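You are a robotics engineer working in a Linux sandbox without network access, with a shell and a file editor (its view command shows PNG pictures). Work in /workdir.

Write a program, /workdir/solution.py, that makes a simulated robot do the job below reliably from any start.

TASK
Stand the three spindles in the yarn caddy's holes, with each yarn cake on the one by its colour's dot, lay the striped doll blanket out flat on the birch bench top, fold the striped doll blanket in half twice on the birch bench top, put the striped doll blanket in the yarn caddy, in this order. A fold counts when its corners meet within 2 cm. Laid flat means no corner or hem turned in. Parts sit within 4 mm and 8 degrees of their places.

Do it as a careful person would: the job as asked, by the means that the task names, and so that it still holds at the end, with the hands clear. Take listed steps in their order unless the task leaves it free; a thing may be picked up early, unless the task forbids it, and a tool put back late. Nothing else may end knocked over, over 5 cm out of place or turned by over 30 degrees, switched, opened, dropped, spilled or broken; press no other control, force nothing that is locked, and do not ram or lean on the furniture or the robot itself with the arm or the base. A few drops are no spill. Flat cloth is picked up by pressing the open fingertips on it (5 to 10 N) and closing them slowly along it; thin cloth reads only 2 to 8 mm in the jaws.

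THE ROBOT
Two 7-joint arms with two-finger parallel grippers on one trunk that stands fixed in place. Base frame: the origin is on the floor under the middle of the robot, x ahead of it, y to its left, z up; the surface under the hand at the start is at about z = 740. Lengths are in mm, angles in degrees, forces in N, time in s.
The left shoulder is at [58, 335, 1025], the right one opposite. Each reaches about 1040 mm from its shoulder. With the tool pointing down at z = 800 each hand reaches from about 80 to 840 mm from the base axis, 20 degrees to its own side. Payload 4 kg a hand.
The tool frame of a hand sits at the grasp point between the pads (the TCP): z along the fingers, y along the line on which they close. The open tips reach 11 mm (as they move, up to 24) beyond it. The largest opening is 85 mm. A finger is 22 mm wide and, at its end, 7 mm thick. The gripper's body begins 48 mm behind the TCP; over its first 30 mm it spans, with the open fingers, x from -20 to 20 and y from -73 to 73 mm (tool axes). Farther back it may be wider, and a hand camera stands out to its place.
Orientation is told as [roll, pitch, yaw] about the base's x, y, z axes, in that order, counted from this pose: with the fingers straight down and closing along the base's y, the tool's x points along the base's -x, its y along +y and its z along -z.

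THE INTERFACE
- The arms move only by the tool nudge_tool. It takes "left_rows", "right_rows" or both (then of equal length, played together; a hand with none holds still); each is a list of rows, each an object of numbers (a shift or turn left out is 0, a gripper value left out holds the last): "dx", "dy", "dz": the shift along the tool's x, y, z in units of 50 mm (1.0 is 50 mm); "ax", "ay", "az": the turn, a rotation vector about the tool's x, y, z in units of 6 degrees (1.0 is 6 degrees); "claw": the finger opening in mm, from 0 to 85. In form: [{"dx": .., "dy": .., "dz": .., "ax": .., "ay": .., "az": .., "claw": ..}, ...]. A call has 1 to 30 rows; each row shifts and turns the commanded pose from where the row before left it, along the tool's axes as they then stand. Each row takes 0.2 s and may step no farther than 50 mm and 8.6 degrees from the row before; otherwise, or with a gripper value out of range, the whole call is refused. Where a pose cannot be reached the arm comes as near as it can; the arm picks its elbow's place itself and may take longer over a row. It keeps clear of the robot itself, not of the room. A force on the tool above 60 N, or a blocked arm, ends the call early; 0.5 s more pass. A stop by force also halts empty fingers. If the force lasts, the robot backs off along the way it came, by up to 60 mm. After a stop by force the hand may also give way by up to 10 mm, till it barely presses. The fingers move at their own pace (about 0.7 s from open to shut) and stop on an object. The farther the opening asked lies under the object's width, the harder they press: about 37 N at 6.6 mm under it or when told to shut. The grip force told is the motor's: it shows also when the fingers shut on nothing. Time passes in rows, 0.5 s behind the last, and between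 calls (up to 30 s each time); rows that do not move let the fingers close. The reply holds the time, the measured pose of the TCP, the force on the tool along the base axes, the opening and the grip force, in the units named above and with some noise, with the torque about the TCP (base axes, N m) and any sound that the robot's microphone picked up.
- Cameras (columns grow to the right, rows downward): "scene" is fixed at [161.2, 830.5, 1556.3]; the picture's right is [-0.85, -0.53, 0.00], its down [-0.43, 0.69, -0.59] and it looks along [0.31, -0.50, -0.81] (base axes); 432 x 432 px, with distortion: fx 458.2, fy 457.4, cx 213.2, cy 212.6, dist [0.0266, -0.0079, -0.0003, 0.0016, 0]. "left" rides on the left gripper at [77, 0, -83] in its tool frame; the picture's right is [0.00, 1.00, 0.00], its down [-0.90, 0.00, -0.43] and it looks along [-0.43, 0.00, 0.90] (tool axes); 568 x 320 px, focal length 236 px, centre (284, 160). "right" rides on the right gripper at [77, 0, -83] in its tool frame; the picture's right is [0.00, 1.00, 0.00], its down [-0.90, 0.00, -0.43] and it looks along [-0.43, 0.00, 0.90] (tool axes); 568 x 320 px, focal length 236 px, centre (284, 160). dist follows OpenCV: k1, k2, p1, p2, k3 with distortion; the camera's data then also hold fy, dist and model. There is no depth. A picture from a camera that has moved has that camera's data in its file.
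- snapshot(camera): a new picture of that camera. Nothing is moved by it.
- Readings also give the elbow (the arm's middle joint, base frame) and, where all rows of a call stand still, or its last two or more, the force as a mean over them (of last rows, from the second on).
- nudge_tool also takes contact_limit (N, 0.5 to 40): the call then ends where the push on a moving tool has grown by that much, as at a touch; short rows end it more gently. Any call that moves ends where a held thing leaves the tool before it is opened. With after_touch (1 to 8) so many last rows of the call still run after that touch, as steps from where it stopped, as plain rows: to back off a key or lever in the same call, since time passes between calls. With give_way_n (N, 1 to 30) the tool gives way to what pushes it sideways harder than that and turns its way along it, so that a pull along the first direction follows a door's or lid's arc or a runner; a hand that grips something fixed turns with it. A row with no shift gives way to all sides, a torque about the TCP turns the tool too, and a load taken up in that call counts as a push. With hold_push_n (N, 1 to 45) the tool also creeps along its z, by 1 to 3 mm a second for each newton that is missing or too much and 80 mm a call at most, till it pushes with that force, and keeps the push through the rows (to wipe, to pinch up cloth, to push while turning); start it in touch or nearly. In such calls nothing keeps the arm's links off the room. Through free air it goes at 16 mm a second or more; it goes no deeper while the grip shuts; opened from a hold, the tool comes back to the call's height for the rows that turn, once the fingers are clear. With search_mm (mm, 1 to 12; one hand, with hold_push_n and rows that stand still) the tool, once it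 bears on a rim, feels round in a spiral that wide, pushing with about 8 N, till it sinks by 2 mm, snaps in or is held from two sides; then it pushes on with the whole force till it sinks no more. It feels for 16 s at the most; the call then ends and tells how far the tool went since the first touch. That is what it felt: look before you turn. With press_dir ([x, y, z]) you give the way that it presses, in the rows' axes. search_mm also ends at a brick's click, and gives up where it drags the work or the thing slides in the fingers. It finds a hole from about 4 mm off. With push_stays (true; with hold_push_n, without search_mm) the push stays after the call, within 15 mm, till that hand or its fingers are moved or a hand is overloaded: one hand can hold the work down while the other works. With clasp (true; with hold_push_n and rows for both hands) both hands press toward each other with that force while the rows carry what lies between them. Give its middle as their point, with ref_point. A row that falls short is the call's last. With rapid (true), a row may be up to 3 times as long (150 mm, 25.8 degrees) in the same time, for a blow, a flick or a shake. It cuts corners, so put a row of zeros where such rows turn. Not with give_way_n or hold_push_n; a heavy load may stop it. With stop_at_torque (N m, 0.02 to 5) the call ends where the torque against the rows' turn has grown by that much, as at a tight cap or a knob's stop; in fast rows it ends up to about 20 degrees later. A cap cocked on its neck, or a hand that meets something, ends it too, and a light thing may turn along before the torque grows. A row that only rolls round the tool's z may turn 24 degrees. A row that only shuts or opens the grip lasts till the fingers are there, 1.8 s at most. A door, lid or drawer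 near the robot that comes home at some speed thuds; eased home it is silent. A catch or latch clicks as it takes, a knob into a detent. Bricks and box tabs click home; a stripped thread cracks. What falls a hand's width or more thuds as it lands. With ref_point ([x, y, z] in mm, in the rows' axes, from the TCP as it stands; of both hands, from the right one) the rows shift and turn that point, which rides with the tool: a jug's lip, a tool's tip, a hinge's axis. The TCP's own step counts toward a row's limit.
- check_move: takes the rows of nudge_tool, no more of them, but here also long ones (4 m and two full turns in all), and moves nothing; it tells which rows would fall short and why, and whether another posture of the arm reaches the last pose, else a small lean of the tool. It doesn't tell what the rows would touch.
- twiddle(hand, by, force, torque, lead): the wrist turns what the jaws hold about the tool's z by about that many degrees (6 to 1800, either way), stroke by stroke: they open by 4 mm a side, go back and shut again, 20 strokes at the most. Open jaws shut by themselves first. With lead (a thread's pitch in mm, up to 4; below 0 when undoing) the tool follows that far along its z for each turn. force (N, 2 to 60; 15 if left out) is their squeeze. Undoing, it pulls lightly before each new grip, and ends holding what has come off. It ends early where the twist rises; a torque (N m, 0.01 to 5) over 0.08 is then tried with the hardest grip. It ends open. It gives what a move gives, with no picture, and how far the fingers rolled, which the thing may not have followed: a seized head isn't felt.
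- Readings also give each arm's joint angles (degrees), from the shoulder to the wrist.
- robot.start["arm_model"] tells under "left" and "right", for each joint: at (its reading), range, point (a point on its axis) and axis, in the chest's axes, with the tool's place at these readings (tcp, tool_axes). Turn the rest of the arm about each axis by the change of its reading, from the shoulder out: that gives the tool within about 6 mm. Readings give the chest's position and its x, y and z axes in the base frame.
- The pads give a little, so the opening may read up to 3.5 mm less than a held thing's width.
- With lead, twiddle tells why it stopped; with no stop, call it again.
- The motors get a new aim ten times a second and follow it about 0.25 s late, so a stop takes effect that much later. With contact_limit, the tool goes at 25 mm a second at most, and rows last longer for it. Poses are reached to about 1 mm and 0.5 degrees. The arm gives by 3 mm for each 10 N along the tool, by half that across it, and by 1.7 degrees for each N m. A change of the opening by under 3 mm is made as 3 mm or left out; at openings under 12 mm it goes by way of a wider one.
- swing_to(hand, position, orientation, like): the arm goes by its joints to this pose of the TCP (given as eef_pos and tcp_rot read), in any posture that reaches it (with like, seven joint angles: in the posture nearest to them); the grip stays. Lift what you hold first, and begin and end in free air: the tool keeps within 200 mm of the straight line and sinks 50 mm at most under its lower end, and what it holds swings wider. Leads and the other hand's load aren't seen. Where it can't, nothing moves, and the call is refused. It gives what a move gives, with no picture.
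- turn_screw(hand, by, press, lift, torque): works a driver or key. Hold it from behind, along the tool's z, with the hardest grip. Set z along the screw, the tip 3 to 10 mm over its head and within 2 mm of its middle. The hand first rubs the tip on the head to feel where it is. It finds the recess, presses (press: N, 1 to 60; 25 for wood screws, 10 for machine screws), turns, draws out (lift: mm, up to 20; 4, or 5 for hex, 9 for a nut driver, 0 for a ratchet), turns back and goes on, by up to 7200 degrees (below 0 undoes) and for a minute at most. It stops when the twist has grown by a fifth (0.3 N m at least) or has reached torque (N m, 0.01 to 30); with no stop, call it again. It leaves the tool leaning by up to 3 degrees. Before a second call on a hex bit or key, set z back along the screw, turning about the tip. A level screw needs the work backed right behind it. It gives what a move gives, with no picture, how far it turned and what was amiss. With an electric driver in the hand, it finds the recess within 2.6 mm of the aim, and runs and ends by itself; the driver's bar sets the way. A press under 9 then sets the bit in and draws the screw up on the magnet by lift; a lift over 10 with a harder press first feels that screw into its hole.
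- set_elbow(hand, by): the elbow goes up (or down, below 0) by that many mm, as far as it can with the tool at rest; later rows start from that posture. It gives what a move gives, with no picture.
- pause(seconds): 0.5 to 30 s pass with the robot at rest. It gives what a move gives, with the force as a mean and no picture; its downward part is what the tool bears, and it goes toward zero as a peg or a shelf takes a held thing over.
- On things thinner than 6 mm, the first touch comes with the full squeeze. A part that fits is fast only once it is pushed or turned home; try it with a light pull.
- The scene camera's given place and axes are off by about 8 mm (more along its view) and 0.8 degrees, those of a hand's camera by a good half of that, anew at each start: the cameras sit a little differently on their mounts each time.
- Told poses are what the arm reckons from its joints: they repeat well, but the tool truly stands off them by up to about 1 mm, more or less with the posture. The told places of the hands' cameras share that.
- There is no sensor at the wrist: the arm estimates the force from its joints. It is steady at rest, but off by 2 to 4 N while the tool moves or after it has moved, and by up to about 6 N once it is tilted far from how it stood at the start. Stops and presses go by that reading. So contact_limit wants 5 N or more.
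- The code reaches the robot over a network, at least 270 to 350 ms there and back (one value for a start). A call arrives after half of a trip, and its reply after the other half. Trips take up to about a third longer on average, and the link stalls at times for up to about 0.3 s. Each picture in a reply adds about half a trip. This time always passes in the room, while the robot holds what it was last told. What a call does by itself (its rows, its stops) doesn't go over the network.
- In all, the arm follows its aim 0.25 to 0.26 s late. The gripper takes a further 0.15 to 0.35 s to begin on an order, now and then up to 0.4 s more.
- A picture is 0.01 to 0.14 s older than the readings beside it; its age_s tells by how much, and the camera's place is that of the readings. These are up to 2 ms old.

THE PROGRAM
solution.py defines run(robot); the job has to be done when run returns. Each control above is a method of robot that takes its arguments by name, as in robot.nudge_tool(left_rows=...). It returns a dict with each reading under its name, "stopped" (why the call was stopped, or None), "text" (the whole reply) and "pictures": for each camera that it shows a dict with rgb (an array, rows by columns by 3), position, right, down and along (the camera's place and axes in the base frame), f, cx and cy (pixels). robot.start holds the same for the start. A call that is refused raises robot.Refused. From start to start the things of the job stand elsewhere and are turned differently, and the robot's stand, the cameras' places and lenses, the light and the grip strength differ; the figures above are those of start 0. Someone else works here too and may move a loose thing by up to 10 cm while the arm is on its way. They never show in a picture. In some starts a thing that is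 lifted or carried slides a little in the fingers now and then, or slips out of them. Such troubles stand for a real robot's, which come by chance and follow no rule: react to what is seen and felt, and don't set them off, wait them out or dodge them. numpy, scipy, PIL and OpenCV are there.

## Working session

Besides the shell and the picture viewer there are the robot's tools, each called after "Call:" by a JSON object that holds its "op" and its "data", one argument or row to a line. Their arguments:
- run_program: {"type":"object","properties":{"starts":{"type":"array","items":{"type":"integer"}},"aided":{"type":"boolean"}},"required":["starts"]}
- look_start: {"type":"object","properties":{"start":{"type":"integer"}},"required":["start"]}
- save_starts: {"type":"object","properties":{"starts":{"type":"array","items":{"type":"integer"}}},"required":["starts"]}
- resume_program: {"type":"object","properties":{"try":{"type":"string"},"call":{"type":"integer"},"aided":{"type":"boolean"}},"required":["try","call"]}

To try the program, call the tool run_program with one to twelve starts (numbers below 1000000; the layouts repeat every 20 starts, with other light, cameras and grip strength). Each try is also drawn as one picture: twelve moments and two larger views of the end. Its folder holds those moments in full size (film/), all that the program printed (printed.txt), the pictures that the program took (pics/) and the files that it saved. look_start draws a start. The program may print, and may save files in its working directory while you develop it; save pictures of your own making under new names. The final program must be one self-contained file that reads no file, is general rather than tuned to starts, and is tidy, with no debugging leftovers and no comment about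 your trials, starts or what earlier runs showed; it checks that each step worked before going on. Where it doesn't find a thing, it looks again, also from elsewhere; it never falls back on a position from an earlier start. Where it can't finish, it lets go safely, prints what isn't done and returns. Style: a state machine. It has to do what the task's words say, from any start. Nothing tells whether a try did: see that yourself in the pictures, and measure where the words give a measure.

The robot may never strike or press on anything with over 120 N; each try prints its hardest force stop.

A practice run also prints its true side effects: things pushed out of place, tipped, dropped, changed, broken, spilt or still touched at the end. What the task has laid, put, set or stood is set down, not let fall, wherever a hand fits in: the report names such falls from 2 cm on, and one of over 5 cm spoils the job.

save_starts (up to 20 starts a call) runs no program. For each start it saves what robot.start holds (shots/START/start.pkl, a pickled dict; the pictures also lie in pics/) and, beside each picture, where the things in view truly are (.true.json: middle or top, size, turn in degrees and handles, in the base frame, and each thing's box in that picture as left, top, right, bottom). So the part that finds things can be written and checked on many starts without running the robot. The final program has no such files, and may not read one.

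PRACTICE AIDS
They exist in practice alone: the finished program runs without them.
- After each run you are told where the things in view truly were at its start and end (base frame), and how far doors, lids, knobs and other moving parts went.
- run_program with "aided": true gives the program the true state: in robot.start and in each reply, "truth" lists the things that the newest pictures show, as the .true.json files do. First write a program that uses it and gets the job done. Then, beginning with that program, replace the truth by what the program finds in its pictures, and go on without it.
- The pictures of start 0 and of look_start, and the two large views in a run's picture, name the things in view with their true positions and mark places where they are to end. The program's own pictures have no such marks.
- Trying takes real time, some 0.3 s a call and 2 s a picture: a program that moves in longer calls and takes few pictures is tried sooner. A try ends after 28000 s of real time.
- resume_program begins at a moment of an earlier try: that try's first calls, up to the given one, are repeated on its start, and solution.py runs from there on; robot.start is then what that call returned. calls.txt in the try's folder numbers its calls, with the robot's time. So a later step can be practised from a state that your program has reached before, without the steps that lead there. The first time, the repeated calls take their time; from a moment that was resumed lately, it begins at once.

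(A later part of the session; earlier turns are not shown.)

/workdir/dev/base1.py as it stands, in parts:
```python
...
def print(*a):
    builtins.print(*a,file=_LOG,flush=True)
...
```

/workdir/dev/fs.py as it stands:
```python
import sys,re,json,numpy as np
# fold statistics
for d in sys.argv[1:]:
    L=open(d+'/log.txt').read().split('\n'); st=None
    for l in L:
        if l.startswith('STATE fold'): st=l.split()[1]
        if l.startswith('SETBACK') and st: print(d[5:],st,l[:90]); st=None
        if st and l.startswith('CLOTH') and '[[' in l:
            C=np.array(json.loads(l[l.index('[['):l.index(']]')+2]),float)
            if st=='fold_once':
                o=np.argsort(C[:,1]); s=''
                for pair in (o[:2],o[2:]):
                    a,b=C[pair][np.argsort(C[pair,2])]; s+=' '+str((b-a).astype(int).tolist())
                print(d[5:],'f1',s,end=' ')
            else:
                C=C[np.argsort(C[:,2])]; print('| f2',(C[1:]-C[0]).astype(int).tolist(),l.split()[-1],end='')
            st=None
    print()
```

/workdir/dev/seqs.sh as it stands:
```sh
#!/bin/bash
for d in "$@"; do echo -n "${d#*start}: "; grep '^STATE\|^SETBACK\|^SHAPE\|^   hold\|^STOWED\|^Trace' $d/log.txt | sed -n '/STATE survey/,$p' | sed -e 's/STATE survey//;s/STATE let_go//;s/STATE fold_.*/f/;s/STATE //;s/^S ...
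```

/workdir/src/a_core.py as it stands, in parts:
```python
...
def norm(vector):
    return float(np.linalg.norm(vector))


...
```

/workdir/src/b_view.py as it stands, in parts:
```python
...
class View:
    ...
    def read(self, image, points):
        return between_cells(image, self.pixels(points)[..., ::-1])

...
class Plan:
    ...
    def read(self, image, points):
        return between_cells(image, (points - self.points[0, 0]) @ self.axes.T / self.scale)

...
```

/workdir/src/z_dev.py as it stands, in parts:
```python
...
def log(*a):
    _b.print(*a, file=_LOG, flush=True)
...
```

Call:
{"op": "run_program", "data": {
  "starts": [200,201,202,203,204,205,206,207,208,211,213,217],
  "aided": true
}}

```text
start 200: the program ran to its end; ended at 216 s after 83 calls; force stops 0; side effects: none; picture: runs/046_start200/film.png
truly, at the start (base frame, mm): caddy spindle middle [491.0, 493.0, 752.0], turned 91.0 degrees; yarn cake middle [397.0, 552.0, 766.0], turned -89.0 degrees; caddy spindle middle [490.0, 553.0, 752.0], turned 91.0 degrees; yarn cake middle [396.0, 632.0, 766.0], turned -89.0 degrees; caddy spindle middle [490.0, 613.0, 752.0], turned 91.0 degrees; yarn cake middle [398.0, 472.0, 766.0], turned -89.0 degrees; striped doll blanket middle [447.0, 170.0, 765.0], its own corners [[462.0, 151.0, 743.0], [462.0, 260.0, 743.0], [402.0, 236.0, 758.0], [377.0, 44.0, 743.0]], 26% lying open; birch bench top top [635.0, 455.0, 740.0], turned -90.0 degrees; yarn caddy top [446.0, 553.0, 746.0], turned 91.0 degrees; yarn caddy middle [402.0, 552.0, 756.0], turned 91.0 degrees; orange jumper middle [663.0, -137.0, 769.0], its own corners (two of the hem, then the upper outer ends) [[769.0, -144.0, 744.0], [565.0, -208.0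, 743.0], [609.0, -148.0, 743.0], [660.0, -86.0, 743.0]], the middle of its top edge [694.0, -192.0, 741.0], 17% lying open
truly, at the end (base frame, mm): caddy spindle middle [491.0, 493.0, 752.0], turned 91.0 degrees; yarn cake middle [397.0, 552.0, 766.0], turned -89.0 degrees; caddy spindle middle [490.0, 553.0, 752.0], turned 91.0 degrees; yarn cake middle [396.0, 632.0, 766.0], turned -89.0 degrees; caddy spindle middle [490.0, 613.0, 752.0], turned 91.0 degrees; yarn cake middle [398.0, 472.0, 766.0], turned -89.0 degrees; striped doll blanket middle [402.0, 54.0, 754.0], its own corners [[336.0, -5.0, 743.0], [320.0, 1.0, 754.0], [325.0, -16.0, 749.0], [324.0, -9.0, 744.0]], 26% lying open; birch bench top top [635.0, 455.0, 740.0], turned -90.0 degrees; yarn caddy top [446.0, 553.0, 746.0], turned 91.0 degrees

start 201: the program ran to its end; ended at 202 s after 70 calls; force stops 0; side effects: none; picture: runs/046_start201/film.png
truly, at the start (base frame, mm): caddy spindle middle [575.0, 413.0, 752.0], turned 63.0 degrees; yarn cake middle [519.0, 508.0, 766.0], turned -117.0 degrees; caddy spindle middle [602.0, 467.0, 752.0], turned 63.0 degrees; yarn cake middle [554.0, 580.0, 766.0], turned -116.0 degrees; caddy spindle middle [629.0, 520.0, 752.0], turned 63.0 degrees; yarn cake middle [483.0, 437.0, 766.0], turned -116.0 degrees; striped doll blanket middle [397.0, 120.0, 765.0], its own corners [[412.0, 101.0, 743.0], [412.0, 210.0, 743.0], [352.0, 186.0, 758.0], [327.0, -6.0, 743.0]], 26% lying open; birch bench top top [585.0, 405.0, 740.0], turned -90.0 degrees; yarn caddy top [562.0, 486.0, 746.0], turned 64.0 degrees; yarn caddy middle [523.0, 506.0, 756.0], turned 64.0 degrees; orange jumper middle [613.0, -187.0, 769.0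], its own corners (two of the hem, then the upper outer ends) [[719.0, -194.0, 744.0], [515.0, -258.0, 743.0], [559.0, -198.0, 743.0], [610.0, -136.0, 743.0]], the middle of its top edge [644.0, -242.0, 741.0], 17% lying open
truly, at the end (base frame, mm): caddy spindle middle [575.0, 413.0, 752.0], turned 63.0 degrees; yarn cake middle [519.0, 508.0, 766.0], turned -117.0 degrees; caddy spindle middle [602.0, 467.0, 752.0], turned 63.0 degrees; yarn cake middle [554.0, 580.0, 766.0], turned -116.0 degrees; caddy spindle middle [629.0, 520.0, 752.0], turned 63.0 degrees; yarn cake middle [483.0, 437.0, 766.0], turned -116.0 degrees; striped doll blanket middle [500.0, 80.0, 743.0], its own corners [[669.0, -56.0, 743.0], [670.0, 215.0, 743.0], [332.0, 219.0, 743.0], [332.0, -60.0, 745.0]], 100% lying open; birch bench top top [585.0, 405.0, 740.0], turned -90.0 degrees; yarn caddy top [562.0, 486.0, 746.0], turned 64.0 degrees; orange jumper middle [613.0, -187.0, 769.0], its own corners (two of the hem, then the upper outer ends) [[719.0, -194.0, 744.0], [515.0, -258.0, 743.0], [559.0, -198.0, 743.0], [610.0, -136.0, 743.0]], the middle of its top edge [644.0, -242.0, 741.0], 17% lying open

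start 202: the program ran to its end; ended at 220 s after 83 calls; force stops 0; side effects: none; picture: runs/046_start202/film.png
truly, at the start (base frame, mm): caddy spindle middle [598.0, 674.0, 752.0], turned 156.0 degrees; yarn cake middle [505.0, 614.0, 766.0], turned -24.0 degrees; caddy spindle middle [543.0, 699.0, 752.0], turned 156.0 degrees; yarn cake middle [432.0, 647.0, 766.0], turned -24.0 degrees; caddy spindle middle [489.0, 724.0, 752.0], turned 156.0 degrees; yarn cake middle [578.0, 581.0, 766.0], turned -24.0 degrees; striped doll blanket middle [447.0, 171.0, 765.0], its own corners [[462.0, 152.0, 743.0], [462.0, 260.0, 743.0], [402.0, 236.0, 758.0], [377.0, 44.0, 743.0]], 26% lying open; birch bench top top [635.0, 455.0, 740.0], turned -90.0 degrees; yarn caddy top [525.0, 658.0, 746.0], turned 156.0 degrees; yarn caddy middle [507.0, 618.0, 756.0], turned 156.0 degrees; orange jumper middle [663.0, -137.0, 769.0], its own corners (two of the hem, then the upper outer ends) [[769.0, -144.0, 744.0], [565.0, -207.0, 743.0], [609.0, -148.0, 743.0], [660.0, -86.0, 743.0]], the middle of its top edge [694.0, -191.0, 741.0], 17% lying open
truly, at the end (base frame, mm): caddy spindle middle [598.0, 674.0, 752.0], turned 156.0 degrees; yarn cake middle [505.0, 614.0, 766.0], turned -24.0 degrees; caddy spindle middle [543.0, 699.0, 752.0], turned 156.0 degrees; yarn cake middle [432.0, 647.0, 766.0], turned -24.0 degrees; caddy spindle middle [489.0, 724.0, 752.0], turned 156.0 degrees; yarn cake middle [578.0, 581.0, 766.0], turned -24.0 degrees; striped doll blanket middle [436.0, 50.0, 755.0], its own corners [[389.0, -11.0, 743.0], [367.0, -20.0, 751.0], [372.0, -27.0, 745.0], [367.0, -22.0, 743.0]], 26% lying open; birch bench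 top top [635.0, 455.0, 740.0], turned -90.0 degrees; yarn caddy top [525.0, 658.0, 746.0], turned 156.0 degrees

start 203: the program ran to its end; ended at 226 s after 85 calls; force stops 0; side effects: none; picture: runs/046_start203/film.png
truly, at the start (base frame, mm): caddy spindle middle [554.0, 400.0, 752.0], turned 108.0 degrees; yarn cake middle [446.0, 428.0, 766.0], turned -72.0 degrees; caddy spindle middle [535.0, 457.0, 752.0], turned 108.0 degrees; yarn cake middle [422.0, 505.0, 766.0], turned -72.0 degrees; caddy spindle middle [517.0, 514.0, 752.0], turned 108.0 degrees; yarn cake middle [471.0, 352.0, 766.0], turned -72.0 degrees; striped doll blanket middle [397.0, 20.0, 765.0], its own corners [[412.0, 1.0, 743.0], [412.0, 110.0, 743.0], [352.0, 86.0, 758.0], [327.0, -106.0, 743.0]], 26% lying open; birch bench top top [585.0, 305.0, 740.0], turned -90.0 degrees; yarn caddy top [493.0, 444.0, 746.0], turned 108.0 degrees; yarn caddy middle [451.0, 430.0, 756.0], turned 108.0 degrees
truly, at the end (base frame, mm): caddy spindle middle [554.0, 400.0, 752.0], turned 108.0 degrees; yarn cake middle [446.0, 428.0, 766.0], turned -72.0 degrees; caddy spindle middle [535.0, 457.0, 752.0], turned 108.0 degrees; yarn cake middle [422.0, 505.0, 766.0], turned -72.0 degrees; caddy spindle middle [517.0, 514.0, 752.0], turned 108.0 degrees; yarn cake middle [471.0, 352.0, 766.0], turned -72.0 degrees; striped doll blanket middle [411.0, -35.0, 754.0], its own corners [[346.0, -93.0, 743.0], [327.0, -85.0, 753.0], [326.0, -96.0, 747.0], [329.0, -98.0, 744.0]], 26% lying open; birch bench top top [585.0, 305.0, 740.0], turned -90.0 degrees; yarn caddy top [493.0, 444.0, 746.0], turned 108.0 degrees; orange jumper middle [613.0, -287.0, 769.0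], its own corners (two of the hem, then the upper outer ends) [[719.0, -294.0, 744.0], [515.0, -358.0, 743.0], [559.0, -298.0, 743.0], [610.0, -236.0, 743.0]], the middle of its top edge [644.0, -342.0, 741.0], 17% lying open

start 204: the program ran to its end; ended at 198 s after 66 calls; force stops 0; side effects: none; picture: runs/046_start204/film.png
truly, at the start (base frame, mm): caddy spindle middle [650.0, 542.0, 752.0], turned 124.0 degrees; yarn cake middle [539.0, 538.0, 766.0], turned -56.0 degrees; caddy spindle middle [616.0, 591.0, 752.0], turned 124.0 degrees; yarn cake middle [494.0, 604.0, 766.0], turned -55.0 degrees; caddy spindle middle [582.0, 641.0, 752.0], turned 124.0 degrees; yarn cake middle [584.0, 472.0, 766.0], turned -55.0 degrees; striped doll blanket middle [497.0, 120.0, 765.0], its own corners [[512.0, 101.0, 743.0], [512.0, 210.0, 743.0], [452.0, 186.0, 758.0], [427.0, -6.0, 743.0]], 26% lying open; birch bench top top [685.0, 405.0, 740.0], turned -90.0 degrees; yarn caddy top [579.0, 566.0, 746.0], turned 125.0 degrees; yarn caddy middle [543.0, 541.0, 756.0], turned 125.0 degrees
truly, at the end (base frame, mm): caddy spindle middle [650.0, 542.0, 752.0], turned 124.0 degrees; yarn cake middle [539.0, 538.0, 766.0], turned -56.0 degrees; caddy spindle middle [616.0, 591.0, 752.0], turned 124.0 degrees; yarn cake middle [494.0, 604.0, 766.0], turned -55.0 degrees; caddy spindle middle [582.0, 641.0, 752.0], turned 124.0 degrees; yarn cake middle [584.0, 472.0, 766.0], turned -55.0 degrees; striped doll blanket middle [511.0, 79.0, 743.0], its own corners [[345.0, -62.0, 744.0], [340.0, 215.0, 743.0], [678.0, 218.0, 743.0], [682.0, -59.0, 744.0]], 100% lying open; birch bench top top [685.0, 405.0, 740.0], turned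 -90.0 degrees; yarn caddy top [579.0, 566.0, 746.0], turned 125.0 degrees

start 205: the program ran to its end; ended at 304 s after 111 calls; force stops 0; side effects: none; picture: runs/046_start205/film.png
truly, at the start (base frame, mm): caddy spindle middle [504.0, 314.0, 752.0], turned 67.0 degrees; yarn cake middle [441.0, 406.0, 766.0], turned -113.0 degrees; caddy spindle middle [527.0, 369.0, 752.0], turned 67.0 degrees; yarn cake middle [473.0, 480.0, 766.0], turned -113.0 degrees; caddy spindle middle [551.0, 424.0, 752.0], turned 67.0 degrees; yarn cake middle [410.0, 332.0, 766.0], turned -113.0 degrees; striped doll blanket middle [397.0, 20.0, 765.0], its own corners [[412.0, 1.0, 743.0], [412.0, 110.0, 743.0], [352.0, 86.0, 758.0], [327.0, -106.0, 743.0]], 26% lying open; birch bench top top [585.0, 305.0, 740.0], turned -90.0 degrees; yarn caddy top [486.0, 387.0, 746.0], turned 67.0 degrees; yarn caddy middle [446.0, 404.0, 756.0], turned 67.0 degrees
truly, at the end (base frame, mm): caddy spindle middle [504.0, 314.0, 752.0], turned 67.0 degrees; yarn cake middle [441.0, 406.0, 766.0], turned -113.0 degrees; caddy spindle middle [527.0, 369.0, 752.0], turned 67.0 degrees; yarn cake middle [473.0, 480.0, 766.0], turned -113.0 degrees; caddy spindle middle [551.0, 424.0, 752.0], turned 67.0 degrees; yarn cake middle [410.0, 332.0, 766.0], turned -113.0 degrees; striped doll blanket middle [398.0, -9.0, 754.0], its own corners [[344.0, -91.0, 745.0], [329.0, -91.0, 743.0], [329.0, -83.0, 749.0], [353.0, -80.0, 742.0]], 26% lying open; birch bench top top [585.0, 305.0, 740.0], turned -90.0 degrees; yarn caddy top [486.0, 387.0, 746.0], turned 67.0 degrees; orange jumper middle [613.0, -287.0, 769.0], its own corners (two of the hem, then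 the upper outer ends) [[719.0, -294.0, 744.0], [515.0, -358.0, 743.0], [559.0, -298.0, 743.0], [610.0, -236.0, 743.0]], the middle of its top edge [644.0, -342.0, 741.0], 17% lying open

start 206: the program ran to its end; ended at 259 s after 96 calls; force stops 0; side effects: none; picture: runs/046_start206/film.png
truly, at the start (base frame, mm): caddy spindle middle [526.0, 688.0, 752.0], turned 163.0 degrees; yarn cake middle [442.0, 616.0, 766.0], turned -17.0 degrees; caddy spindle middle [469.0, 706.0, 752.0], turned 163.0 degrees; yarn cake middle [365.0, 640.0, 766.0], turned -17.0 degrees; caddy spindle middle [412.0, 723.0, 752.0], turned 163.0 degrees; yarn cake middle [518.0, 593.0, 766.0], turned -17.0 degrees; striped doll blanket middle [447.0, 170.0, 765.0], its own corners [[462.0, 151.0, 743.0], [462.0, 260.0, 743.0], [402.0, 236.0, 758.0], [377.0, 44.0, 743.0]], 26% lying open; birch bench top top [635.0, 455.0, 740.0], turned -90.0 degrees; yarn caddy top [456.0, 663.0, 746.0], turned 163.0 degrees; yarn caddy middle [443.0, 621.0, 756.0], turned 163.0 degrees
truly, at the end (base frame, mm): caddy spindle middle [526.0, 688.0, 752.0], turned 163.0 degrees; yarn cake middle [442.0, 616.0, 766.0], turned -17.0 degrees; caddy spindle middle [469.0, 706.0, 752.0], turned 163.0 degrees; yarn cake middle [365.0, 640.0, 766.0], turned -17.0 degrees; caddy spindle middle [412.0, 723.0, 752.0], turned 163.0 degrees; yarn cake middle [518.0, 593.0, 766.0], turned -17.0 degrees; striped doll blanket middle [426.0, 57.0, 755.0], its own corners [[364.0, -10.0, 743.0], [351.0, -4.0, 757.0], [355.0, -18.0, 749.0], [349.0, -5.0, 744.0]], 25% lying open; birch bench top top [635.0, 455.0, 740.0], turned -90.0 degrees

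start 207: the program ran to its end; ended at 200 s after 65 calls; force stops 0; side effects: none; picture: runs/046_start207/film.png
truly, at the start (base frame, mm): caddy spindle middle [519.0, 712.0, 752.0], turned -158.0 degrees; yarn cake middle [499.0, 602.0, 766.0], turned 22.0 degrees; caddy spindle middle [463.0, 689.0, 752.0], turned -158.0 degrees; yarn cake middle [425.0, 572.0, 766.0], turned 22.0 degrees; caddy spindle middle [408.0, 666.0, 752.0], turned -158.0 degrees; yarn cake middle [573.0, 633.0, 766.0], turned 22.0 degrees; striped doll blanket middle [447.0, 170.0, 765.0], its own corners [[462.0, 151.0, 743.0], [462.0, 260.0, 743.0], [402.0, 236.0, 758.0], [377.0, 44.0, 743.0]], 26% lying open; birch bench top top [635.0, 455.0, 740.0], turned -90.0 degrees; yarn caddy top [480.0, 648.0, 746.0], turned -158.0 degrees; yarn caddy middle [497.0, 607.0, 756.0], turned -158.0 degrees; orange jumper middle [663.0, -137.0, 769.0], its own corners (two of the hem, then the upper outer ends) [[769.0, -144.0, 744.0], [565.0, -208.0, 743.0], [609.0, -148.0, 743.0], [660.0, -86.0, 743.0]], the middle of its top edge [694.0, -192.0, 741.0], 17% lying open
truly, at the end (base frame, mm): caddy spindle middle [519.0, 712.0, 752.0], turned -158.0 degrees; yarn cake middle [499.0, 602.0, 766.0], turned 22.0 degrees; caddy spindle middle [463.0, 689.0, 752.0], turned -158.0 degrees; yarn cake middle [425.0, 572.0, 766.0], turned 22.0 degrees; caddy spindle middle [408.0, 666.0, 752.0], turned -158.0 degrees; yarn cake middle [573.0, 633.0, 766.0], turned 22.0 degrees; striped doll blanket middle [508.0, 129.0, 743.0], its own corners [[341.0, -12.0, 746.0], [337.0, 265.0, 743.0], [676.0, 267.0, 743.0], [678.0, -10.0, 743.0]], 100% lying open; birch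 bench top top [635.0, 455.0, 740.0], turned -90.0 degrees; yarn caddy top [480.0, 648.0, 746.0], turned -158.0 degrees

start 208: the program ran to its end; ended at 259 s after 98 calls; force stops 0; side effects: none; picture: runs/046_start208/film.png
truly, at the start (base frame, mm): caddy spindle middle [578.0, 372.0, 752.0], turned 93.0 degrees; yarn cake middle [482.0, 428.0, 766.0], turned -87.0 degrees; caddy spindle middle [575.0, 432.0, 752.0], turned 93.0 degrees; yarn cake middle [478.0, 508.0, 766.0], turned -87.0 degrees; caddy spindle middle [572.0, 492.0, 752.0], turned 93.0 degrees; yarn cake middle [485.0, 348.0, 766.0], turned -87.0 degrees; striped doll blanket middle [397.0, 21.0, 765.0], its own corners [[412.0, 2.0, 743.0], [412.0, 110.0, 743.0], [352.0, 86.0, 758.0], [327.0, -106.0, 743.0]], 26% lying open; birch bench top top [585.0, 305.0, 740.0], turned -90.0 degrees; yarn caddy top [531.0, 430.0, 746.0], turned 93.0 degrees; yarn caddy middle [487.0, 428.0, 756.0], turned 93.0 degrees
truly, at the end (base frame, mm): caddy spindle middle [578.0, 372.0, 752.0], turned 93.0 degrees; yarn cake middle [482.0, 428.0, 766.0], turned -87.0 degrees; caddy spindle middle [575.0, 432.0, 752.0], turned 93.0 degrees; yarn cake middle [478.0, 508.0, 766.0], turned -87.0 degrees; caddy spindle middle [572.0, 492.0, 752.0], turned 93.0 degrees; yarn cake middle [485.0, 348.0, 766.0], turned -87.0 degrees; striped doll blanket middle [418.0, -26.0, 754.0], its own corners [[347.0, -91.0, 743.0], [353.0, -112.0, 743.0], [353.0, -101.0, 751.0], [359.0, -86.0, 742.0]], 26% lying open; birch bench top top [585.0, 305.0, 740.0], turned -90.0 degrees; yarn caddy top [531.0, 430.0, 746.0], turned 93.0 degrees; orange jumper middle [613.0, -287.0, 769.0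], its own corners (two of the hem, then the upper outer ends) [[719.0, -294.0, 744.0], [515.0, -357.0, 743.0], [559.0, -298.0, 743.0], [610.0, -236.0, 743.0]], the middle of its top edge [644.0, -341.0, 741.0], 17% lying open

start 211: the program ran to its end; ended at 219 s after 83 calls; force stops 0; side effects: none; picture: runs/046_start211/film.png
truly, at the start (base frame, mm): caddy spindle middle [301.0, 485.0, 752.0], turned -90.0 degrees; yarn cake middle [395.0, 425.0, 766.0], turned 90.0 degrees; caddy spindle middle [301.0, 425.0, 752.0], turned -90.0 degrees; yarn cake middle [395.0, 345.0, 766.0], turned 90.0 degrees; caddy spindle middle [301.0, 365.0, 752.0], turned -90.0 degrees; yarn cake middle [395.0, 505.0, 766.0], turned 90.0 degrees; striped doll blanket middle [397.0, 20.0, 765.0], its own corners [[412.0, 1.0, 743.0], [412.0, 110.0, 743.0], [352.0, 86.0, 758.0], [327.0, -106.0, 743.0]], 26% lying open; birch bench top top [585.0, 305.0, 740.0], turned -90.0 degrees; yarn caddy top [346.0, 425.0, 746.0], turned -90.0 degrees; yarn caddy middle [390.0, 425.0, 756.0], turned -90.0 degrees
truly, at the end (base frame, mm): caddy spindle middle [301.0, 485.0, 752.0], turned -90.0 degrees; yarn cake middle [395.0, 425.0, 766.0], turned 90.0 degrees; caddy spindle middle [301.0, 425.0, 752.0], turned -90.0 degrees; yarn cake middle [395.0, 345.0, 766.0], turned 90.0 degrees; caddy spindle middle [301.0, 365.0, 752.0], turned -90.0 degrees; yarn cake middle [395.0, 505.0, 766.0], turned 90.0 degrees; striped doll blanket middle [406.0, -35.0, 755.0], its own corners [[372.0, -98.0, 743.0], [333.0, -99.0, 753.0], [328.0, -109.0, 747.0], [323.0, -100.0, 743.0]], 26% lying open; birch bench top top [585.0, 305.0, 740.0], turned -90.0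 degrees; yarn caddy top [346.0, 425.0, 746.0], turned -90.0 degrees; orange jumper middle [613.0, -287.0, 769.0], its own corners (two of the hem, then the upper outer ends) [[719.0, -294.0, 744.0], [515.0, -358.0, 743.0], [559.0, -298.0, 743.0], [610.0, -236.0, 743.0]], the middle of its top edge [644.0, -342.0, 741.0], 17% lying open

start 213: the program ran to its end; ended at 238 s after 76 calls; force stops 0; side effects: none; picture: runs/046_start213/film.png
truly, at the start (base frame, mm): caddy spindle middle [399.0, 452.0, 752.0], turned -19.0 degrees; yarn cake middle [486.0, 522.0, 766.0], turned 161.0 degrees; caddy spindle middle [456.0, 433.0, 752.0], turned -19.0 degrees; yarn cake middle [561.0, 496.0, 766.0], turned 161.0 degrees; caddy spindle middle [512.0, 414.0, 752.0], turned -19.0 degrees; yarn cake middle [410.0, 547.0, 766.0], turned 161.0 degrees; striped doll blanket middle [447.0, 170.0, 765.0], its own corners [[462.0, 151.0, 743.0], [462.0, 260.0, 743.0], [402.0, 236.0, 758.0], [377.0, 44.0, 743.0]], 26% lying open; birch bench top top [635.0, 455.0, 740.0], turned -90.0 degrees; yarn caddy top [470.0, 475.0, 746.0], turned -19.0 degrees; yarn caddy middle [484.0, 517.0, 756.0], turned -19.0 degrees; orange jumper middle [663.0, -137.0, 769.0], its own corners (two of the hem, then the upper outer ends) [[769.0, -144.0, 744.0], [565.0, -208.0, 743.0], [609.0, -148.0, 743.0], [660.0, -86.0, 743.0]], the middle of its top edge [694.0, -192.0, 741.0], 17% lying open
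truly, at the end (base frame, mm): caddy spindle middle [399.0, 452.0, 752.0], turned -19.0 degrees; yarn cake middle [486.0, 522.0, 766.0], turned 161.0 degrees; caddy spindle middle [456.0, 433.0, 752.0], turned -19.0 degrees; yarn cake middle [561.0, 496.0, 766.0], turned 161.0 degrees; caddy spindle middle [512.0, 414.0, 752.0], turned -19.0 degrees; yarn cake middle [410.0, 547.0, 766.0], turned 161.0 degrees; striped doll blanket middle [513.0, 133.0, 743.0], its own corners [[340.0, 2.0, 744.0], [348.0, 278.0, 743.0], [686.0, 263.0, 743.0], [677.0, -11.0, 743.0]], 100% lying open; birch bench top top [635.0, 455.0, 740.0], turned -90.0 degrees; yarn caddy top [470.0, 475.0, 746.0], turned -19.0 degrees; orange jumper middle [663.0, -137.0, 769.0], its own corners (two of the hem, then the upper outer ends) [[769.0, -144.0, 744.0], [565.0, -208.0, 743.0], [609.0, -148.0, 743.0], [660.0, -86.0, 743.0]], the middle of its top edge [694.0, -192.0, 741.0], 17% lying open; yarn caddy middle [484.0, 517.0, 756.0], turned -19.0 degrees; low basket middle [790.0, -355.0, 770.0], turned -90.0 degrees

start 217: the program ran to its end; ended at 256 s after 96 calls; force stops 0; side effects: none; picture: runs/046_start217/film.png
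truly, at the start (base frame, mm): caddy spindle middle [385.0, 475.0, 752.0], turned -21.0 degrees; yarn cake middle [474.0, 542.0, 766.0], turned 159.0 degrees; caddy spindle middle [441.0, 454.0, 752.0], turned -21.0 degrees; yarn cake middle [549.0, 514.0, 766.0], turned 159.0 degrees; caddy spindle middle [497.0, 433.0, 752.0], turned -21.0 degrees; yarn cake middle [399.0, 570.0, 766.0], turned 159.0 degrees; striped doll blanket middle [397.0, 170.0, 765.0], its own corners [[412.0, 151.0, 743.0], [412.0, 260.0, 743.0], [352.0, 236.0, 758.0], [327.0, 44.0, 743.0]], 26% lying open; birch bench top top [585.0, 455.0, 740.0], turned -90.0 degrees; yarn caddy top [457.0, 496.0, 746.0], turned -21.0 degrees; yarn caddy middle [472.0, 537.0, 756.0], turned -21.0 degrees; orange jumper middle [613.0, -137.0, 769.0], its own corners (two of the hem, then the upper outer ends) [[719.0, -144.0, 744.0], [515.0, -208.0, 743.0], [559.0, -148.0, 743.0], [610.0, -86.0, 743.0]], the middle of its top edge [644.0, -192.0, 741.0], 17% lying open
truly, at the end (base frame, mm): caddy spindle middle [385.0, 475.0, 752.0], turned -21.0 degrees; yarn cake middle [474.0, 542.0, 766.0], turned 159.0 degrees; caddy spindle middle [441.0, 454.0, 752.0], turned -21.0 degrees; yarn cake middle [549.0, 514.0, 766.0], turned 159.0 degrees; caddy spindle middle [497.0, 433.0, 752.0], turned -21.0 degrees; yarn cake middle [399.0, 570.0, 766.0], turned 159.0 degrees; striped doll blanket middle [430.0, 49.0, 755.0], its own corners [[368.0, -14.0, 743.0], [355.0, -12.0, 755.0], [352.0, -19.0, 748.0], [354.0, -21.0, 743.0]], 25% lying open; birch bench top top [585.0, 455.0, 740.0], turned -90.0 degrees; yarn caddy top [457.0, 496.0, 746.0], turned -21.0 degrees; low basket middle [618.0,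 -345.0, 770.0], turned -87.0 degrees
```

```bash
cd /workdir; R=$(ls -d runs/* | tail -1 | cut -d_ -f1); for d in ${R}_*; do echo -n "$(grep '^KIND' $d/log.txt) "; dev/seqs.sh $d | cut -c1-150; python3 dev/fs.py $d | cut -c13-300; grep '^REL' $d/log.txt | grep -v 'pinched\|carried' | awk 'NR!=3' | cut -d' ' -f3- | tr -d ',' | tr '\n' ' '; echo; done
```

```text
KIND 1 1 now 200:  h157 S1 f S2 f S3 
 f1  [-1, 0, 10] [-1, -4, 9] | f2 [[-2, 0, 5], [1, -7, 9], [1, 9, 17]] 19.3/16.0
before [[6 0 3] [6 -2 8] [-1 1 12] [15 0 20]] 19/16 after [[12 2 3] [5 -6 5] [-2 -2 7] [13 -7 21]] 22/16 after [[9 9 3] [5 -3 4] [-2 -2 9] [14 -8 14]] 20/18 
KIND 1.6 1 bite54 201:  h157 h183 S1 f h195 S1 f h192 S1 f 
 f1  [-335, -12, 2] [339, 9, 0] 046_start201 f1  [-337, -4, 2] [-338, 4, 0] 

KIND 0 1 pivot 202:  h157 S1 f S2 f S3 
 f1  [0, -3, 13] [0, -6, 9] | f2 [[-2, -4, 5], [1, -9, 10], [-2, 5, 17]] 17.8/14.3
before [[9 0 3] [4 -2 8] [0 1 13] [13 -2 20]] 18/14 after [[3 21 3] [3 8 6] [-5 11 10] [9 5 16]] 21/17 after [[20 38 3] [10 16 3] [4 20 5] [12 16 11]] 25/25 
KIND 1 1 bite54pivot 203:  h159 S1 f S2 f S3 
 f1  [3, -5, 11] [-14, -7, 9] | f2 [[1, -4, 5], [2, -7, 10], [11, 0, 16]] 19.4/11.4
before [[5 -2 3] [1 -1 8] [-2 0 13] [6 9 19]] 19/11 after [[6 10 3] [1 7 8] [-4 7 13] [4 12 18]] 15/10 after [[4 1 3] [-1 -16 4] [1 -19 7] [12 -17 13]] 23/21 
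KIND 1.6 1 now 204:  h157 h196 S1 f h193 S1 f h191 S1 f 
 f1  [337, 11, 0] [-338, -6, 2] 046_start204 f1  [337, 3, 0] [338, 3, 0] 

KIND 0 1 bite54 205:  h156 h196 h193 S1 f S2 f S3 
 f1  [2, -7, 8] [-10, -8, 10] | f2 [[2, -8, 4], [2, -13, 9], [9, -2, 16]] 18.5/13.2
before [[12 -1 3] [4 2 7] [-1 2 12] [11 8 19]] 18/13 after [[7 24 2] [-2 20 6] [-5 8 3] [4 9 14]] 20/20 after [[9 25 2] [-2 15 5] [-1 0 3] [7 1 9]] 26/26 
KIND 1 0.7 pivot 206:  h158 h184 S1 f S2 f S3 
 f1  [-1, 4, 9] [-2, -6, 8] | f2 [[-2, 5, 5], [1, -6, 7], [0, 6, 17]] 18.0/12.0
before [[6 0 3] [11 -2 8] [0 1 10] [12 0 20]] 18/12 after [[7 6 3] [9 2 8] [-4 9 10] [9 6 19]] 16/15 after [[7 14 3] [13 -1 4] [0 4 9] [14 1 17]] 20/16 
KIND 1.6 0.7 bite54pivot 207:  h158 S1 f h193 S1 f h194 S1 f h193 S1 
 f1  [337, 3, 0] [337, 2, 0] 046_start207 f1  [-333, 22, 1] [-335, 30, 0] 046_start207 f1  [-337, -2, 3] [339, 2, 0] 

KIND 0 0.7 now 208:  h157 h187 S1 f S2 f S3 
 f1  [2, -4, 8] [-2, -4, 10] | f2 [[6, -25, 3], [2, -4, 5], [4, -9, 15]] 25.9/25.7
before [[26 -4 3] [1 2 6] [22 -2 8] [17 0 18]] 26/26 after [[25 0 3] [-4 0 3] [20 -5 6] [9 2 14]] 29/29 after [[22 3 2] [-3 -5 3] [18 -9 3] [8 -4 11]] 27/27 
KIND 1 0.7 bite54 211:  h157 S1 f S2 f S3 
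 f1  [2, -7, 11] [-14, -10, 11] | f2 [[0, -7, 5], [4, -10, 9], [14, -2, 16]] 21.4/14.9
before [[9 -3 3] [2 -4 8] [-1 0 12] [7 10 19]] 21/15 after [[6 0 3] [4 -10 7] [-4 -7 11] [5 0 18]] 15/12 after [[6 41 3] [5 -8 3] [-4 -3 7] [6 2 13]] 49/49 
KIND 1.6 0.7 pivot 213:  h157 h189 S1 f h196 S1 f h194 h193 
 f1  [-337, 6, 5] [-340, 6, 0] 046_start213 f1  [-338, -1, 5] [-337, 3, 1] 

KIND 0 0.7 bite54pivot 217:  h155 h185 S1 f S2 f S3 
 f1  [-2, -11, 9] [-13, -12, 8] | f2 [[-3, -11, 5], [3, -9, 10], [11, -1, 16]] 20.4/17.2
before [[6 3 3] [-5 -1 8] [-3 5 13] [4 14 19]] 20/17 after [[13 19 3] [2 5 3] [5 5 9] [8 11 17]] 18/18 after [[5 16 3] [-1 2 3] [1 0 8] [8 4 15]] 18/17 
```

```bash
cd /workdir; cat > dev/f1.py <<'EOF'
import sys,re,json,numpy as np
def C(l): return np.array(json.loads(l[l.index('[['):l.index(']]')+2]),float)
for d in sys.argv[1:]:
    L=open(d+'/log.txt').read().split('\n'); st=None
    for l in L:
        if l.startswith('CLOTH  [['): last=C(l)
        if l.startswith('SHAPE 1'): seen=C(l); before=last
        if l.startswith('STATE fold_once'): st=[]
        elif st is not None:
            m=re.match(r'   #\d+ nudge (\w) .* F \[(.*?)\] o ([\d.]+) (\d+)',l)
            if m: st.append((m.group(1),float(m.group(3)),int(m.group(4)),float(m.group(2).split()[-1])))
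            if l.startswith('STATE spread') or l.startswith('SETBACK'): st=None
            elif l.startswith('CLOTH  [['):
                o=np.argsort(last[:,1]); s=''
                for pair,h in ((o[:2],'r'),(o[2:],'l')):
                    a,b=pair[np.argsort(last[pair,2])]
                    err=[(seen[np.linalg.norm(seen-before[k,:2],axis=1).argmin()]-before[k,:2])[0] for k in (a,b)]
                    oo=[(x[1],x[2],x[3]) for x in st if x[0]==h and x[1]<12]
                    s+=' | %s off %4d %4d  seen near %2d far %2d z %d %d moved %d open %s'%(h,*(last[b]-last[a])[:2],*err,before[a,2]-740,before[b,2]-740,(last[a]-before[a])[0],'%.1f %dN %.1f'%(oo[0][0],oo[0][2],oo[-1][0]) if oo else '')
                print(d[5:8]+d[14:],s); st=None
EOF
python3 dev/f1.py runs/046* runs/036* runs/026* runs/025* | cut -c1-200
```

```text
046200  | r off   -1    0  seen near -1 far -2 z 3 3 moved 2 open 3.9 2N 3.9 | l off   -1   -4  seen near  2 far  4 z 6 4 moved 0 open 6.5 3N 6.0
046202  | r off    0   -3  seen near  0 far  4 z 3 3 moved 2 open 5.2 5N 4.8 | l off    0   -6  seen near  3 far  5 z 6 3 moved 4 open 4.8 4N 4.8
046203  | r off    3   -5  seen near  0 far -1 z 3 3 moved 3 open 4.3 2N 4.1 | l off  -14   -7  seen near  2 far  3 z 6 3 moved 2 open 5.1 3N 5.1
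046205  | r off    2   -7  seen near -1 far  3 z 3 3 moved 1 open 5.3 3N 5.3 | l off  -10   -8  seen near  0 far  0 z 3 3 moved 4 open 5.3 5N 5.3
046206  | r off   -1    4  seen near  0 far  0 z 3 3 moved 4 open 5.2 3N 4.7 | l off   -2   -6  seen near  3 far  5 z 3 4 moved 2 open 4.4 5N 3.9
046208  | r off    2   -4  seen near  3 far  4 z 4 3 moved 3 open 4.3 3N 3.9 | l off   -2   -4  seen near  3 far  3 z 3 3 moved 3 open 5.1 5N 5.1
046211  | r off    2   -7  seen near  2 far  2 z 3 3 moved 3 open 4.9 3N 4.9 | l off  -14  -10  seen near  0 far  3 z 6 3 moved 3 open 4.9 0N 4.9
046217  | r off   -2  -11  seen near -1 far -5 z 3 3 moved 2 open 4.4 6N 4.1 | l off  -13  -12  seen near -2 far -6 z 5 3 moved 2 open 4.4 3N 4.1
036121  | r off    3   -8  seen near  0 far  3 z 7 3 moved 2 open 4.1 4N 4.1 | l off   -9  -10  seen near  2 far  1 z 3 3 moved 4 open 4.1 4N 4.1
036121  | r off    3   -7  seen near -1 far -2 z 4 3 moved 1 open 6.5 10N 4.4 | l off  -16  -14  seen near -1 far  0 z 3 4 moved 3 open 6.1 3N 5.4
036122  | r off    3   -6  seen near  1 far  2 z 4 3 moved 4 open 5.1 2N 5.1 | l off   -7   -6  seen near  0 far  1 z 3 3 moved 1 open 5.5 5N 5.1
036123  | r off   -3   -6  seen near  2 far  3 z 3 5 moved 8 open 4.8 5N 4.4 | l off   -8  -10  seen near  1 far  1 z 3 8 moved 9 open 5.2 4N 2.4
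036123  | r off    1   -7  seen near  1 far  2 z 3 3 moved 3 open 5.2 6N 4.8 | l off   -8  -12  seen near  0 far  1 z 3 5 moved 3 open 2.4 4N 2.4
036124  | r off   -2   -9  seen near -2 far  2 z 3 3 moved 3 open 4.0 6N 4.0 | l off  -10  -13  seen near  1 far  4 z 5 3 moved 1 open 5.2 2N 4.4
036124  | r off    6  -11  seen near  1 far  3 z 3 4 moved 4 open 6.4 3N 2.9 | l off  -11  -13  seen near  3 far  6 z 3 10 moved 4 open 6.8 4N 2.9
036125  | r off    1  -10  seen near  1 far  0 z 3 3 moved 3 open 5.7 4N 4.8 | l off  -15  -15  seen near -1 far -3 z 5 3 moved 3 open 5.2 2N 4.8
036125  | r off    3  -13  seen near  2 far -1 z 3 3 moved 2 open 4.0 6N 4.0 | l off  -17  -18  seen near -1 far -3 z 6 3 moved 2 open 4.0 4N 4.0
036126  | r off   -2   -9  seen near -3 far  0 z 3 3 moved 0 open 6.0 2N 5.2 | l off   -1   -7  seen near  0 far  4 z 8 7 moved 2 open 6.0 4N 6.0
036129  | r off    1   -9  seen near  1 far -1 z 3 3 moved 3 open 4.1 2N 4.1 | l off  -16  -12  seen near  1 far  2 z 5 3 moved 2 open 5.2 3N 5.2
036129  | r off    3  -12  seen near  2 far -1 z 3 3 moved 1 open 4.1 2N 4.1 | l off  -10  -15  seen near  2 far  1 z 3 5 moved 5 open 5.2 3N 5.2
036131  | r off    2   -3  seen near -1 far -2 z 3 3 moved 0 open 5.7 3N 5.2 | l off  -13   -9  seen near  0 far  1 z 6 3 moved 3 open 6.3 4N 6.1
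036131  | r off   -1   -9  seen near -1 far -2 z 8 3 moved 1 open 6.1 3N 5.2 | l off   -9   -8  seen near  0 far -2 z 3 3 moved 4 open 6.3 6N 5.7
036132  | r off    4   -9  seen near  1 far  5 z 3 3 moved 4 open 5.1 4N 5.1 | l off  -12  -12  seen near  2 far  3 z 3 3 moved 6 open 5.1 4N 5.1
036137  | r off    2   -8  seen near  0 far -1 z 3 3 moved 3 open 5.3 3N 4.8 | l off  -10  -10  seen near  1 far  1 z 4 3 moved 4 open 5.5 1N 5.3
026100  | r off    1   -2  seen near  0 far  1 z 3 3 moved 2 open 5.2 2N 4.9 | l off    2   -5  seen near  2 far  2 z 6 3 moved 2 open 3.8 4N 3.8
026101  | r off  -13   -5  seen near  0 far  2 z 3 3 moved 4 open 5.9 3N 4.4 | l off  -23  -10  seen near -1 far -2 z 3 3 moved 6 open 5.5 2N 5.2
026101  | r off    5   -2  seen near  1 far  2 z 5 3 moved 2 open 2.2 3N 2.2 | l off   -2   -8  seen near  0 far -2 z 3 3 moved 3 open 5.5 6N 5.2
026102  | r off    4   -7  seen near  1 far  2 z 3 7 moved 4 open 2.4 3N 2.4 | l off  -15  -12  seen near  0 far  2 z 3 3 moved 4 open 5.2 3N 4.8
026103  | r off    4   -2  seen near  1 far  2 z 3 3 moved 2 open 3.2 4N 2.9 | l off   -1   -7  seen near  1 far  2 z 3 3 moved 4 open 4.7 4N 4.7
026104  | r off    0   -2  seen near  0 far  4 z 3 3 moved 4 open 4.9 5N 4.9 | l off   -6   -8  seen near  3 far  2 z 3 3 moved 3 open 5.2 3N 5.2
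026105  | r off   -2   -4  seen near -1 far -2 z 3 3 moved 3 open 4.9 3N 4.9 | l off  -13   -8  seen near  1 far  4 z 6 3 moved 1 open 5.7 2N 5.7
026106  | r off   -1   -9  seen near -1 far -2 z 3 3 moved 0 open 4.8 0N 4.8 | l off    2    0  seen near  2 far  3 z 8 3 moved 0 open 5.2 3N 5.2
026107  | r off    0   -7  seen near -3 far -4 z 3 3 moved 1 open 5.2 5N 4.8 | l off  -15  -11  seen near  1 far  0 z 6 3 moved 3 open 5.2 3N 5.2
026108  | r off    2   -4  seen near -1 far -3 z 3 3 moved 2 open 3.9 2N 3.9 | l off   -2   -7  seen near  1 far  0 z 6 3 moved 5 open 5.6 6N 5.6
026110  | r off   -1   -7  seen near -1 far  3 z 3 3 moved -1 open 5.0 2N 5.0 | l off   -4   -5  seen near  1 far  3 z 7 4 moved 1 open 5.0 2N 5.0
0251  | r off    2   -5  seen near  1 far  0 z 3 3 moved 2 open 5.3 3N 5.0 | l off   -9  -11  seen near  1 far  0 z 3 3 moved 3 open 5.6 3N 5.3
02510  | r off    0   -7  seen near -1 far  0 z 3 3 moved 1 open 4.4 6N 3.9 | l off   -4   -6  seen near  0 far  0 z 7 3 moved 0 open 6.9 4N 6.4
02511  | r off   -8   -6  seen near -2 far -3 z 3 3 moved 1 open 6.0 3N 4.0 | l off  -14  -10  seen near  0 far -1 z 5 3 moved 3 open 5.6 2N 5.2
02513  | r off    0   -8  seen near  1 far  0 z 3 3 moved 2 open 5.2 2N 4.9 | l off  -12   -9  seen near  3 far  2 z 7 3 moved 1 open 5.2 2N 4.9
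02514  | r off    0   -8  seen near  1 far  1 z 3 3 moved 1 open 5.7 3N 5.1 | l off   -9   -8  seen near  1 far  1 z 6 3 moved 3 open 6.0 7N 5.7
02517  | r off    0  -12  seen near  2 far  3 z 3 3 moved 4 open 5.7 1N 5.7 | l off   -9  -12  seen near  0 far  1 z 7 3 moved 0 open 5.2 1N 4.7
02518  | r off   -1   -6  seen near  0 far -1 z 3 3 moved 4 open 4.0 3N 4.0 | l off   -7  -11  seen near  2 far  0 z 5 3 moved 3 open 6.0 2N 5.6
02519  | r off    1   -6  seen near  2 far  1 z 3 3 moved 4 open 5.6 4N 5.3 | l off   -9   -8  seen near  1 far  2 z 5 3 moved 1 open 5.9 5N 5.9
0253  | r off    3   -6  seen near  1 far  1 z 3 3 moved 1 open 4.1 3N 4.1 | l off   -8   -9  seen near  2 far  2 z 5 3 moved 3 open 5.9 1N 5.9
0255  | r off    2   -7  seen near  0 far -2 z 3 3 moved 2 open 4.1 3N 4.1 | l off  -10   -9  seen near  1 far -2 z 4 3 moved 3 open 5.3 2N 4.1
0258  | r off    4   -4  seen near -2 far -1 z 8 3 moved 1 open 4.0 3N 4.0 | l off  -10  -11  seen near  0 far -2 z 3 3 moved 3 open 4.8 5N 4.8
0259  | r off    2   -7  seen near  2 far  1 z 5 3 moved 5 open 4.8 3N 4.8 | l off  -11  -10  seen near  1 far  1 z 3 3 moved 4 open 5.1 3N 5.1
```

```bash
cd /workdir; cat > dev/q3.py <<'EOF'
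import sys,re,json,numpy as np
def C(l): return np.array(json.loads(l[l.index('[['):l.index(']]')+2]),float)
shape=sys.argv[1]; rows=[]
for d in sys.argv[2:]:
    L=open(d+'/log.txt').read().split('\n'); last=None; st=None
    for i,l in enumerate(L):
        if l.startswith('STATE') and 'survey' not in l: st=l.split()[1]
        if l.startswith('CLOTH  [['): last=C(l)
        if l.startswith('   shape '+shape) and last is not None and st=={'1':'spread','2':'fold_once','3':'fold_twice','4':'stow'}[shape] and any(x.startswith('CLOTH  [[') for x in L[i-2:i]):
            if shape=='2':
                o=np.argsort(last[:,1]); m=max(np.linalg.norm(last[p[0],:2]-last[p[1],:2]) for p in (o[:2],o[2:])); m3=max(np.linalg.norm(last[p[0]]-last[p[1]]) for p in (o[:2],o[2:]))
            else:
                D=last[:,None]-last[None]; m=np.linalg.norm(D[...,:2],axis=2).max(); m3=np.linalg.norm(D,axis=2).max()
            rows.append((m,'%s %2.0f/%2.0f %s'%(d[5:8]+d[14:].ljust(3),m3,m,re.sub(r'\.\d?(?=[ \]])','',re.sub(' +',' ',l[11:])))))
for m,s in sorted(rows): print(s)
EOF
python3 dev/q3.py 3 runs/046* runs/036* runs/026* runs/025* runs/024*; python3 dev/q3.py 4 runs/026*
```

```text
0251   19/11 across [164 164 167] along [141 133 143] cut [3 3 3 3] filled 0.82
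046203 19/11 across [167 167 171] along [136 135 141] cut [1 2 5 4] filled 0.74
02416  16/12 across [164 168 168] along [143 133 146] cut [2 2 2 4] filled 0.84
046206 18/12 across [166 168 169] along [141 136 142] cut [4 2 2 3] filled 0.85
026103 17/12 across [166 165 170] along [143 134 144] cut [5 1 2 2] filled 0.89
02518  18/13 across [167 166 171] along [139 133 142] cut [1 2 5 3] filled 0.85
02517  18/13 across [168 165 170] along [143 134 144] cut [2 4 4 3] filled 0.82
046205 18/13 across [166 164 167] along [147 131 148] cut [3 1 1 2] filled 0.82
02510  18/13 across [164 165 167] along [143 131 144] cut [3 2 2 3] filled 0.78
02519  19/13 across [165 166 167] along [144 135 145] cut [3 3 3 3] filled 0.82
02414  18/13 across [165 165 169] along [143 135 144] cut [1 3 3 3] filled 0.82
0253   19/14 across [166 164 167] along [141 132 143 ] cut [3 3 4 3] filled 0.77
0259   19/14 across [167 165 167] along [145 133 145] cut [3 4 2 2] filled 0.81
026102 21/14 across [168 165 171] along [144 135 145] cut [2 3 2 3 ] filled 0.84
0240   19/14 across [166 166 169] along [144 130 145] cut [2 5 2 3] filled 0.77
026100 18/14 across [166 168 169] along [144 134 144] cut [3 2 2 3] filled 0.85
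026104 17/14 across [165 165 168] along [144 130 147] cut [2 1 3 2] filled 0.80
036131 19/14 across [167 167 170] along [146 133 148] cut [3 1 3 3] filled 0.75
046202 18/14 across [164 170 171] along [144 133 146] cut [5 2 2 3 ] filled 0.85
02513  18/14 across [166 165 169] along [142 133 144] cut [1 3 2 3] filled 0.85
0255   19/14 across [166 165 168] along [143 134 144] cut [3 3 6 3] filled 0.79
02514  19/15 across [166 166 169] along [142 135 144] cut [2 4 4 3] filled 0.83
0258   19/15 across [164 163 165] along [145 128 146] cut [4 3 2 2] filled 0.75
046211 21/15 across [169 166 173] along [142 136 149 ] cut [3 4 6 4] filled 0.85
0244   20/15 across [167 165 168] along [145 130 146] cut [3 4 0 2] filled 0.77
036124 19/15 across [166 165 168] along [140 130 142] cut [2 4 2 2] filled 0.81
036121 21/15 across [168 164 168] along [142 132 143] cut [2 2 2 2] filled 0.81
026108 18/15 across [165 166 167] along [141 132 142] cut [3 1 2 2] filled 0.86
026105 18/16 across [168 168 171] along [143 132 144] cut [3 5 2 3] filled 0.82
046200 19/16 across [165 166 168] along [145 135 146] cut [4 1 3 3] filled 0.76
0247   20/16 across [168 166 171] along [142 131 144] cut [2 4 3 4] filled 0.83
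026107 18/16 across [168 167 171] along [145 131 146] cut [2 5 2 4] filled 0.83
036124 27/16 across [167 165 170] along [142 131 145 ] cut [2 4 2 2] filled 0.80
026101 17/16 across [165 165 167] along [146 132 147] cut [5 2 1 2] filled 0.77
02419  20/17 across [170 167 170] along [143 133 145 ] cut [2 7 3 3] filled 0.82
02412  22/17 across [169 166 174 ] along [138 133 142] cut [2 5 3 4] filled 0.74
0242   21/17 across [164 166 168] along [143 132 144] cut [2 4 1 2] filled 0.83
02511  20/17 across [168 166 169 ] along [140 134 142 ] cut [2 5 2 4] filled 0.82
036131 21/17 across [167 167 169] along [143 131 145] cut [2 6 1 4] filled 0.74
036129 26/17 across [166 165 167] along [144 133 146 ] cut [2 3 2 3] filled 0.78
046217 20/17 across [170 166 171] along [141 132 143] cut [1 7 6 3] filled 0.77
036125 23/18 across [168 167 173] along [144 129 145] cut [2 5 1 4 ] filled 0.77
0246   19/18 across [164 166 167] along [146 136 148] cut [3 3 2 4] filled 0.79
02415  21/20 across [164 164 165] along [145 131 146] cut [2 3 1 2] filled 0.76
02418  23/20 across [172 168 173 ] along [141 134 143] cut [1 7 8 3] filled 0.85
026101 24/22 across [168 167 178] along [145 127 155] cut [ 4 11 1 3] filled 0.30
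036123 30/22 across [168 166 171] along [144 131 145] cut [3 3 2 3] filled 0.79
036129 25/23 across [169 164 171] along [144 133 146] cut [3 4 5 4] filled 0.78
046208 26/26 across [164 167 167] along [152 135 153] cut [6 2 1 2] filled 0.85
026106 28/28 across [163 165 166] along [153 143 154] cut [7 1 4 2] filled 0.77
036121 43/36 across [176 165 177] along [142 135 145] cut [ 3 4 15 3] filled 0.76
026110 55/54 across [164 164 168] along [176 117 177] cut [4 1 2 4] filled 0.77
036123 177/177 across [174 171 203] along [141 124 191] cut [13 9 3 13 ] filled 0.43
036125 202/202 across [168 133 201] along [160 158 208] cut [19 16 0 10] filled 0.41
026103 17/12 across [154 166 168] along [135 137 148] cut [3 6 1 3] filled 0.79
026102 31/15 across [168 169 173] along [134 137 142] cut [5 6 4 2 ] filled 0.79
026104 18/17 across [163 168 170] along [135 136 141] cut [3 5 2 3] filled 0.80
026100 24/17 across [164 168 169] along [132 135 142] cut [9 4 2 6] filled 0.84
026105 25/18 across [164 168 169] along [138 136 144] cut [4 8 2 5] filled 0.75
026101 19/19 across [161 165 167] along [137 133 141] cut [6 4 1 5] filled 0.71
026108 23/19 across [162 167 168] along [130 135 142] cut [6 5 2 4] filled 0.80
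026107 26/26 across [167 160 169] along [136 130 140 ] cut [5 4 5 2 ] filled 0.75
```

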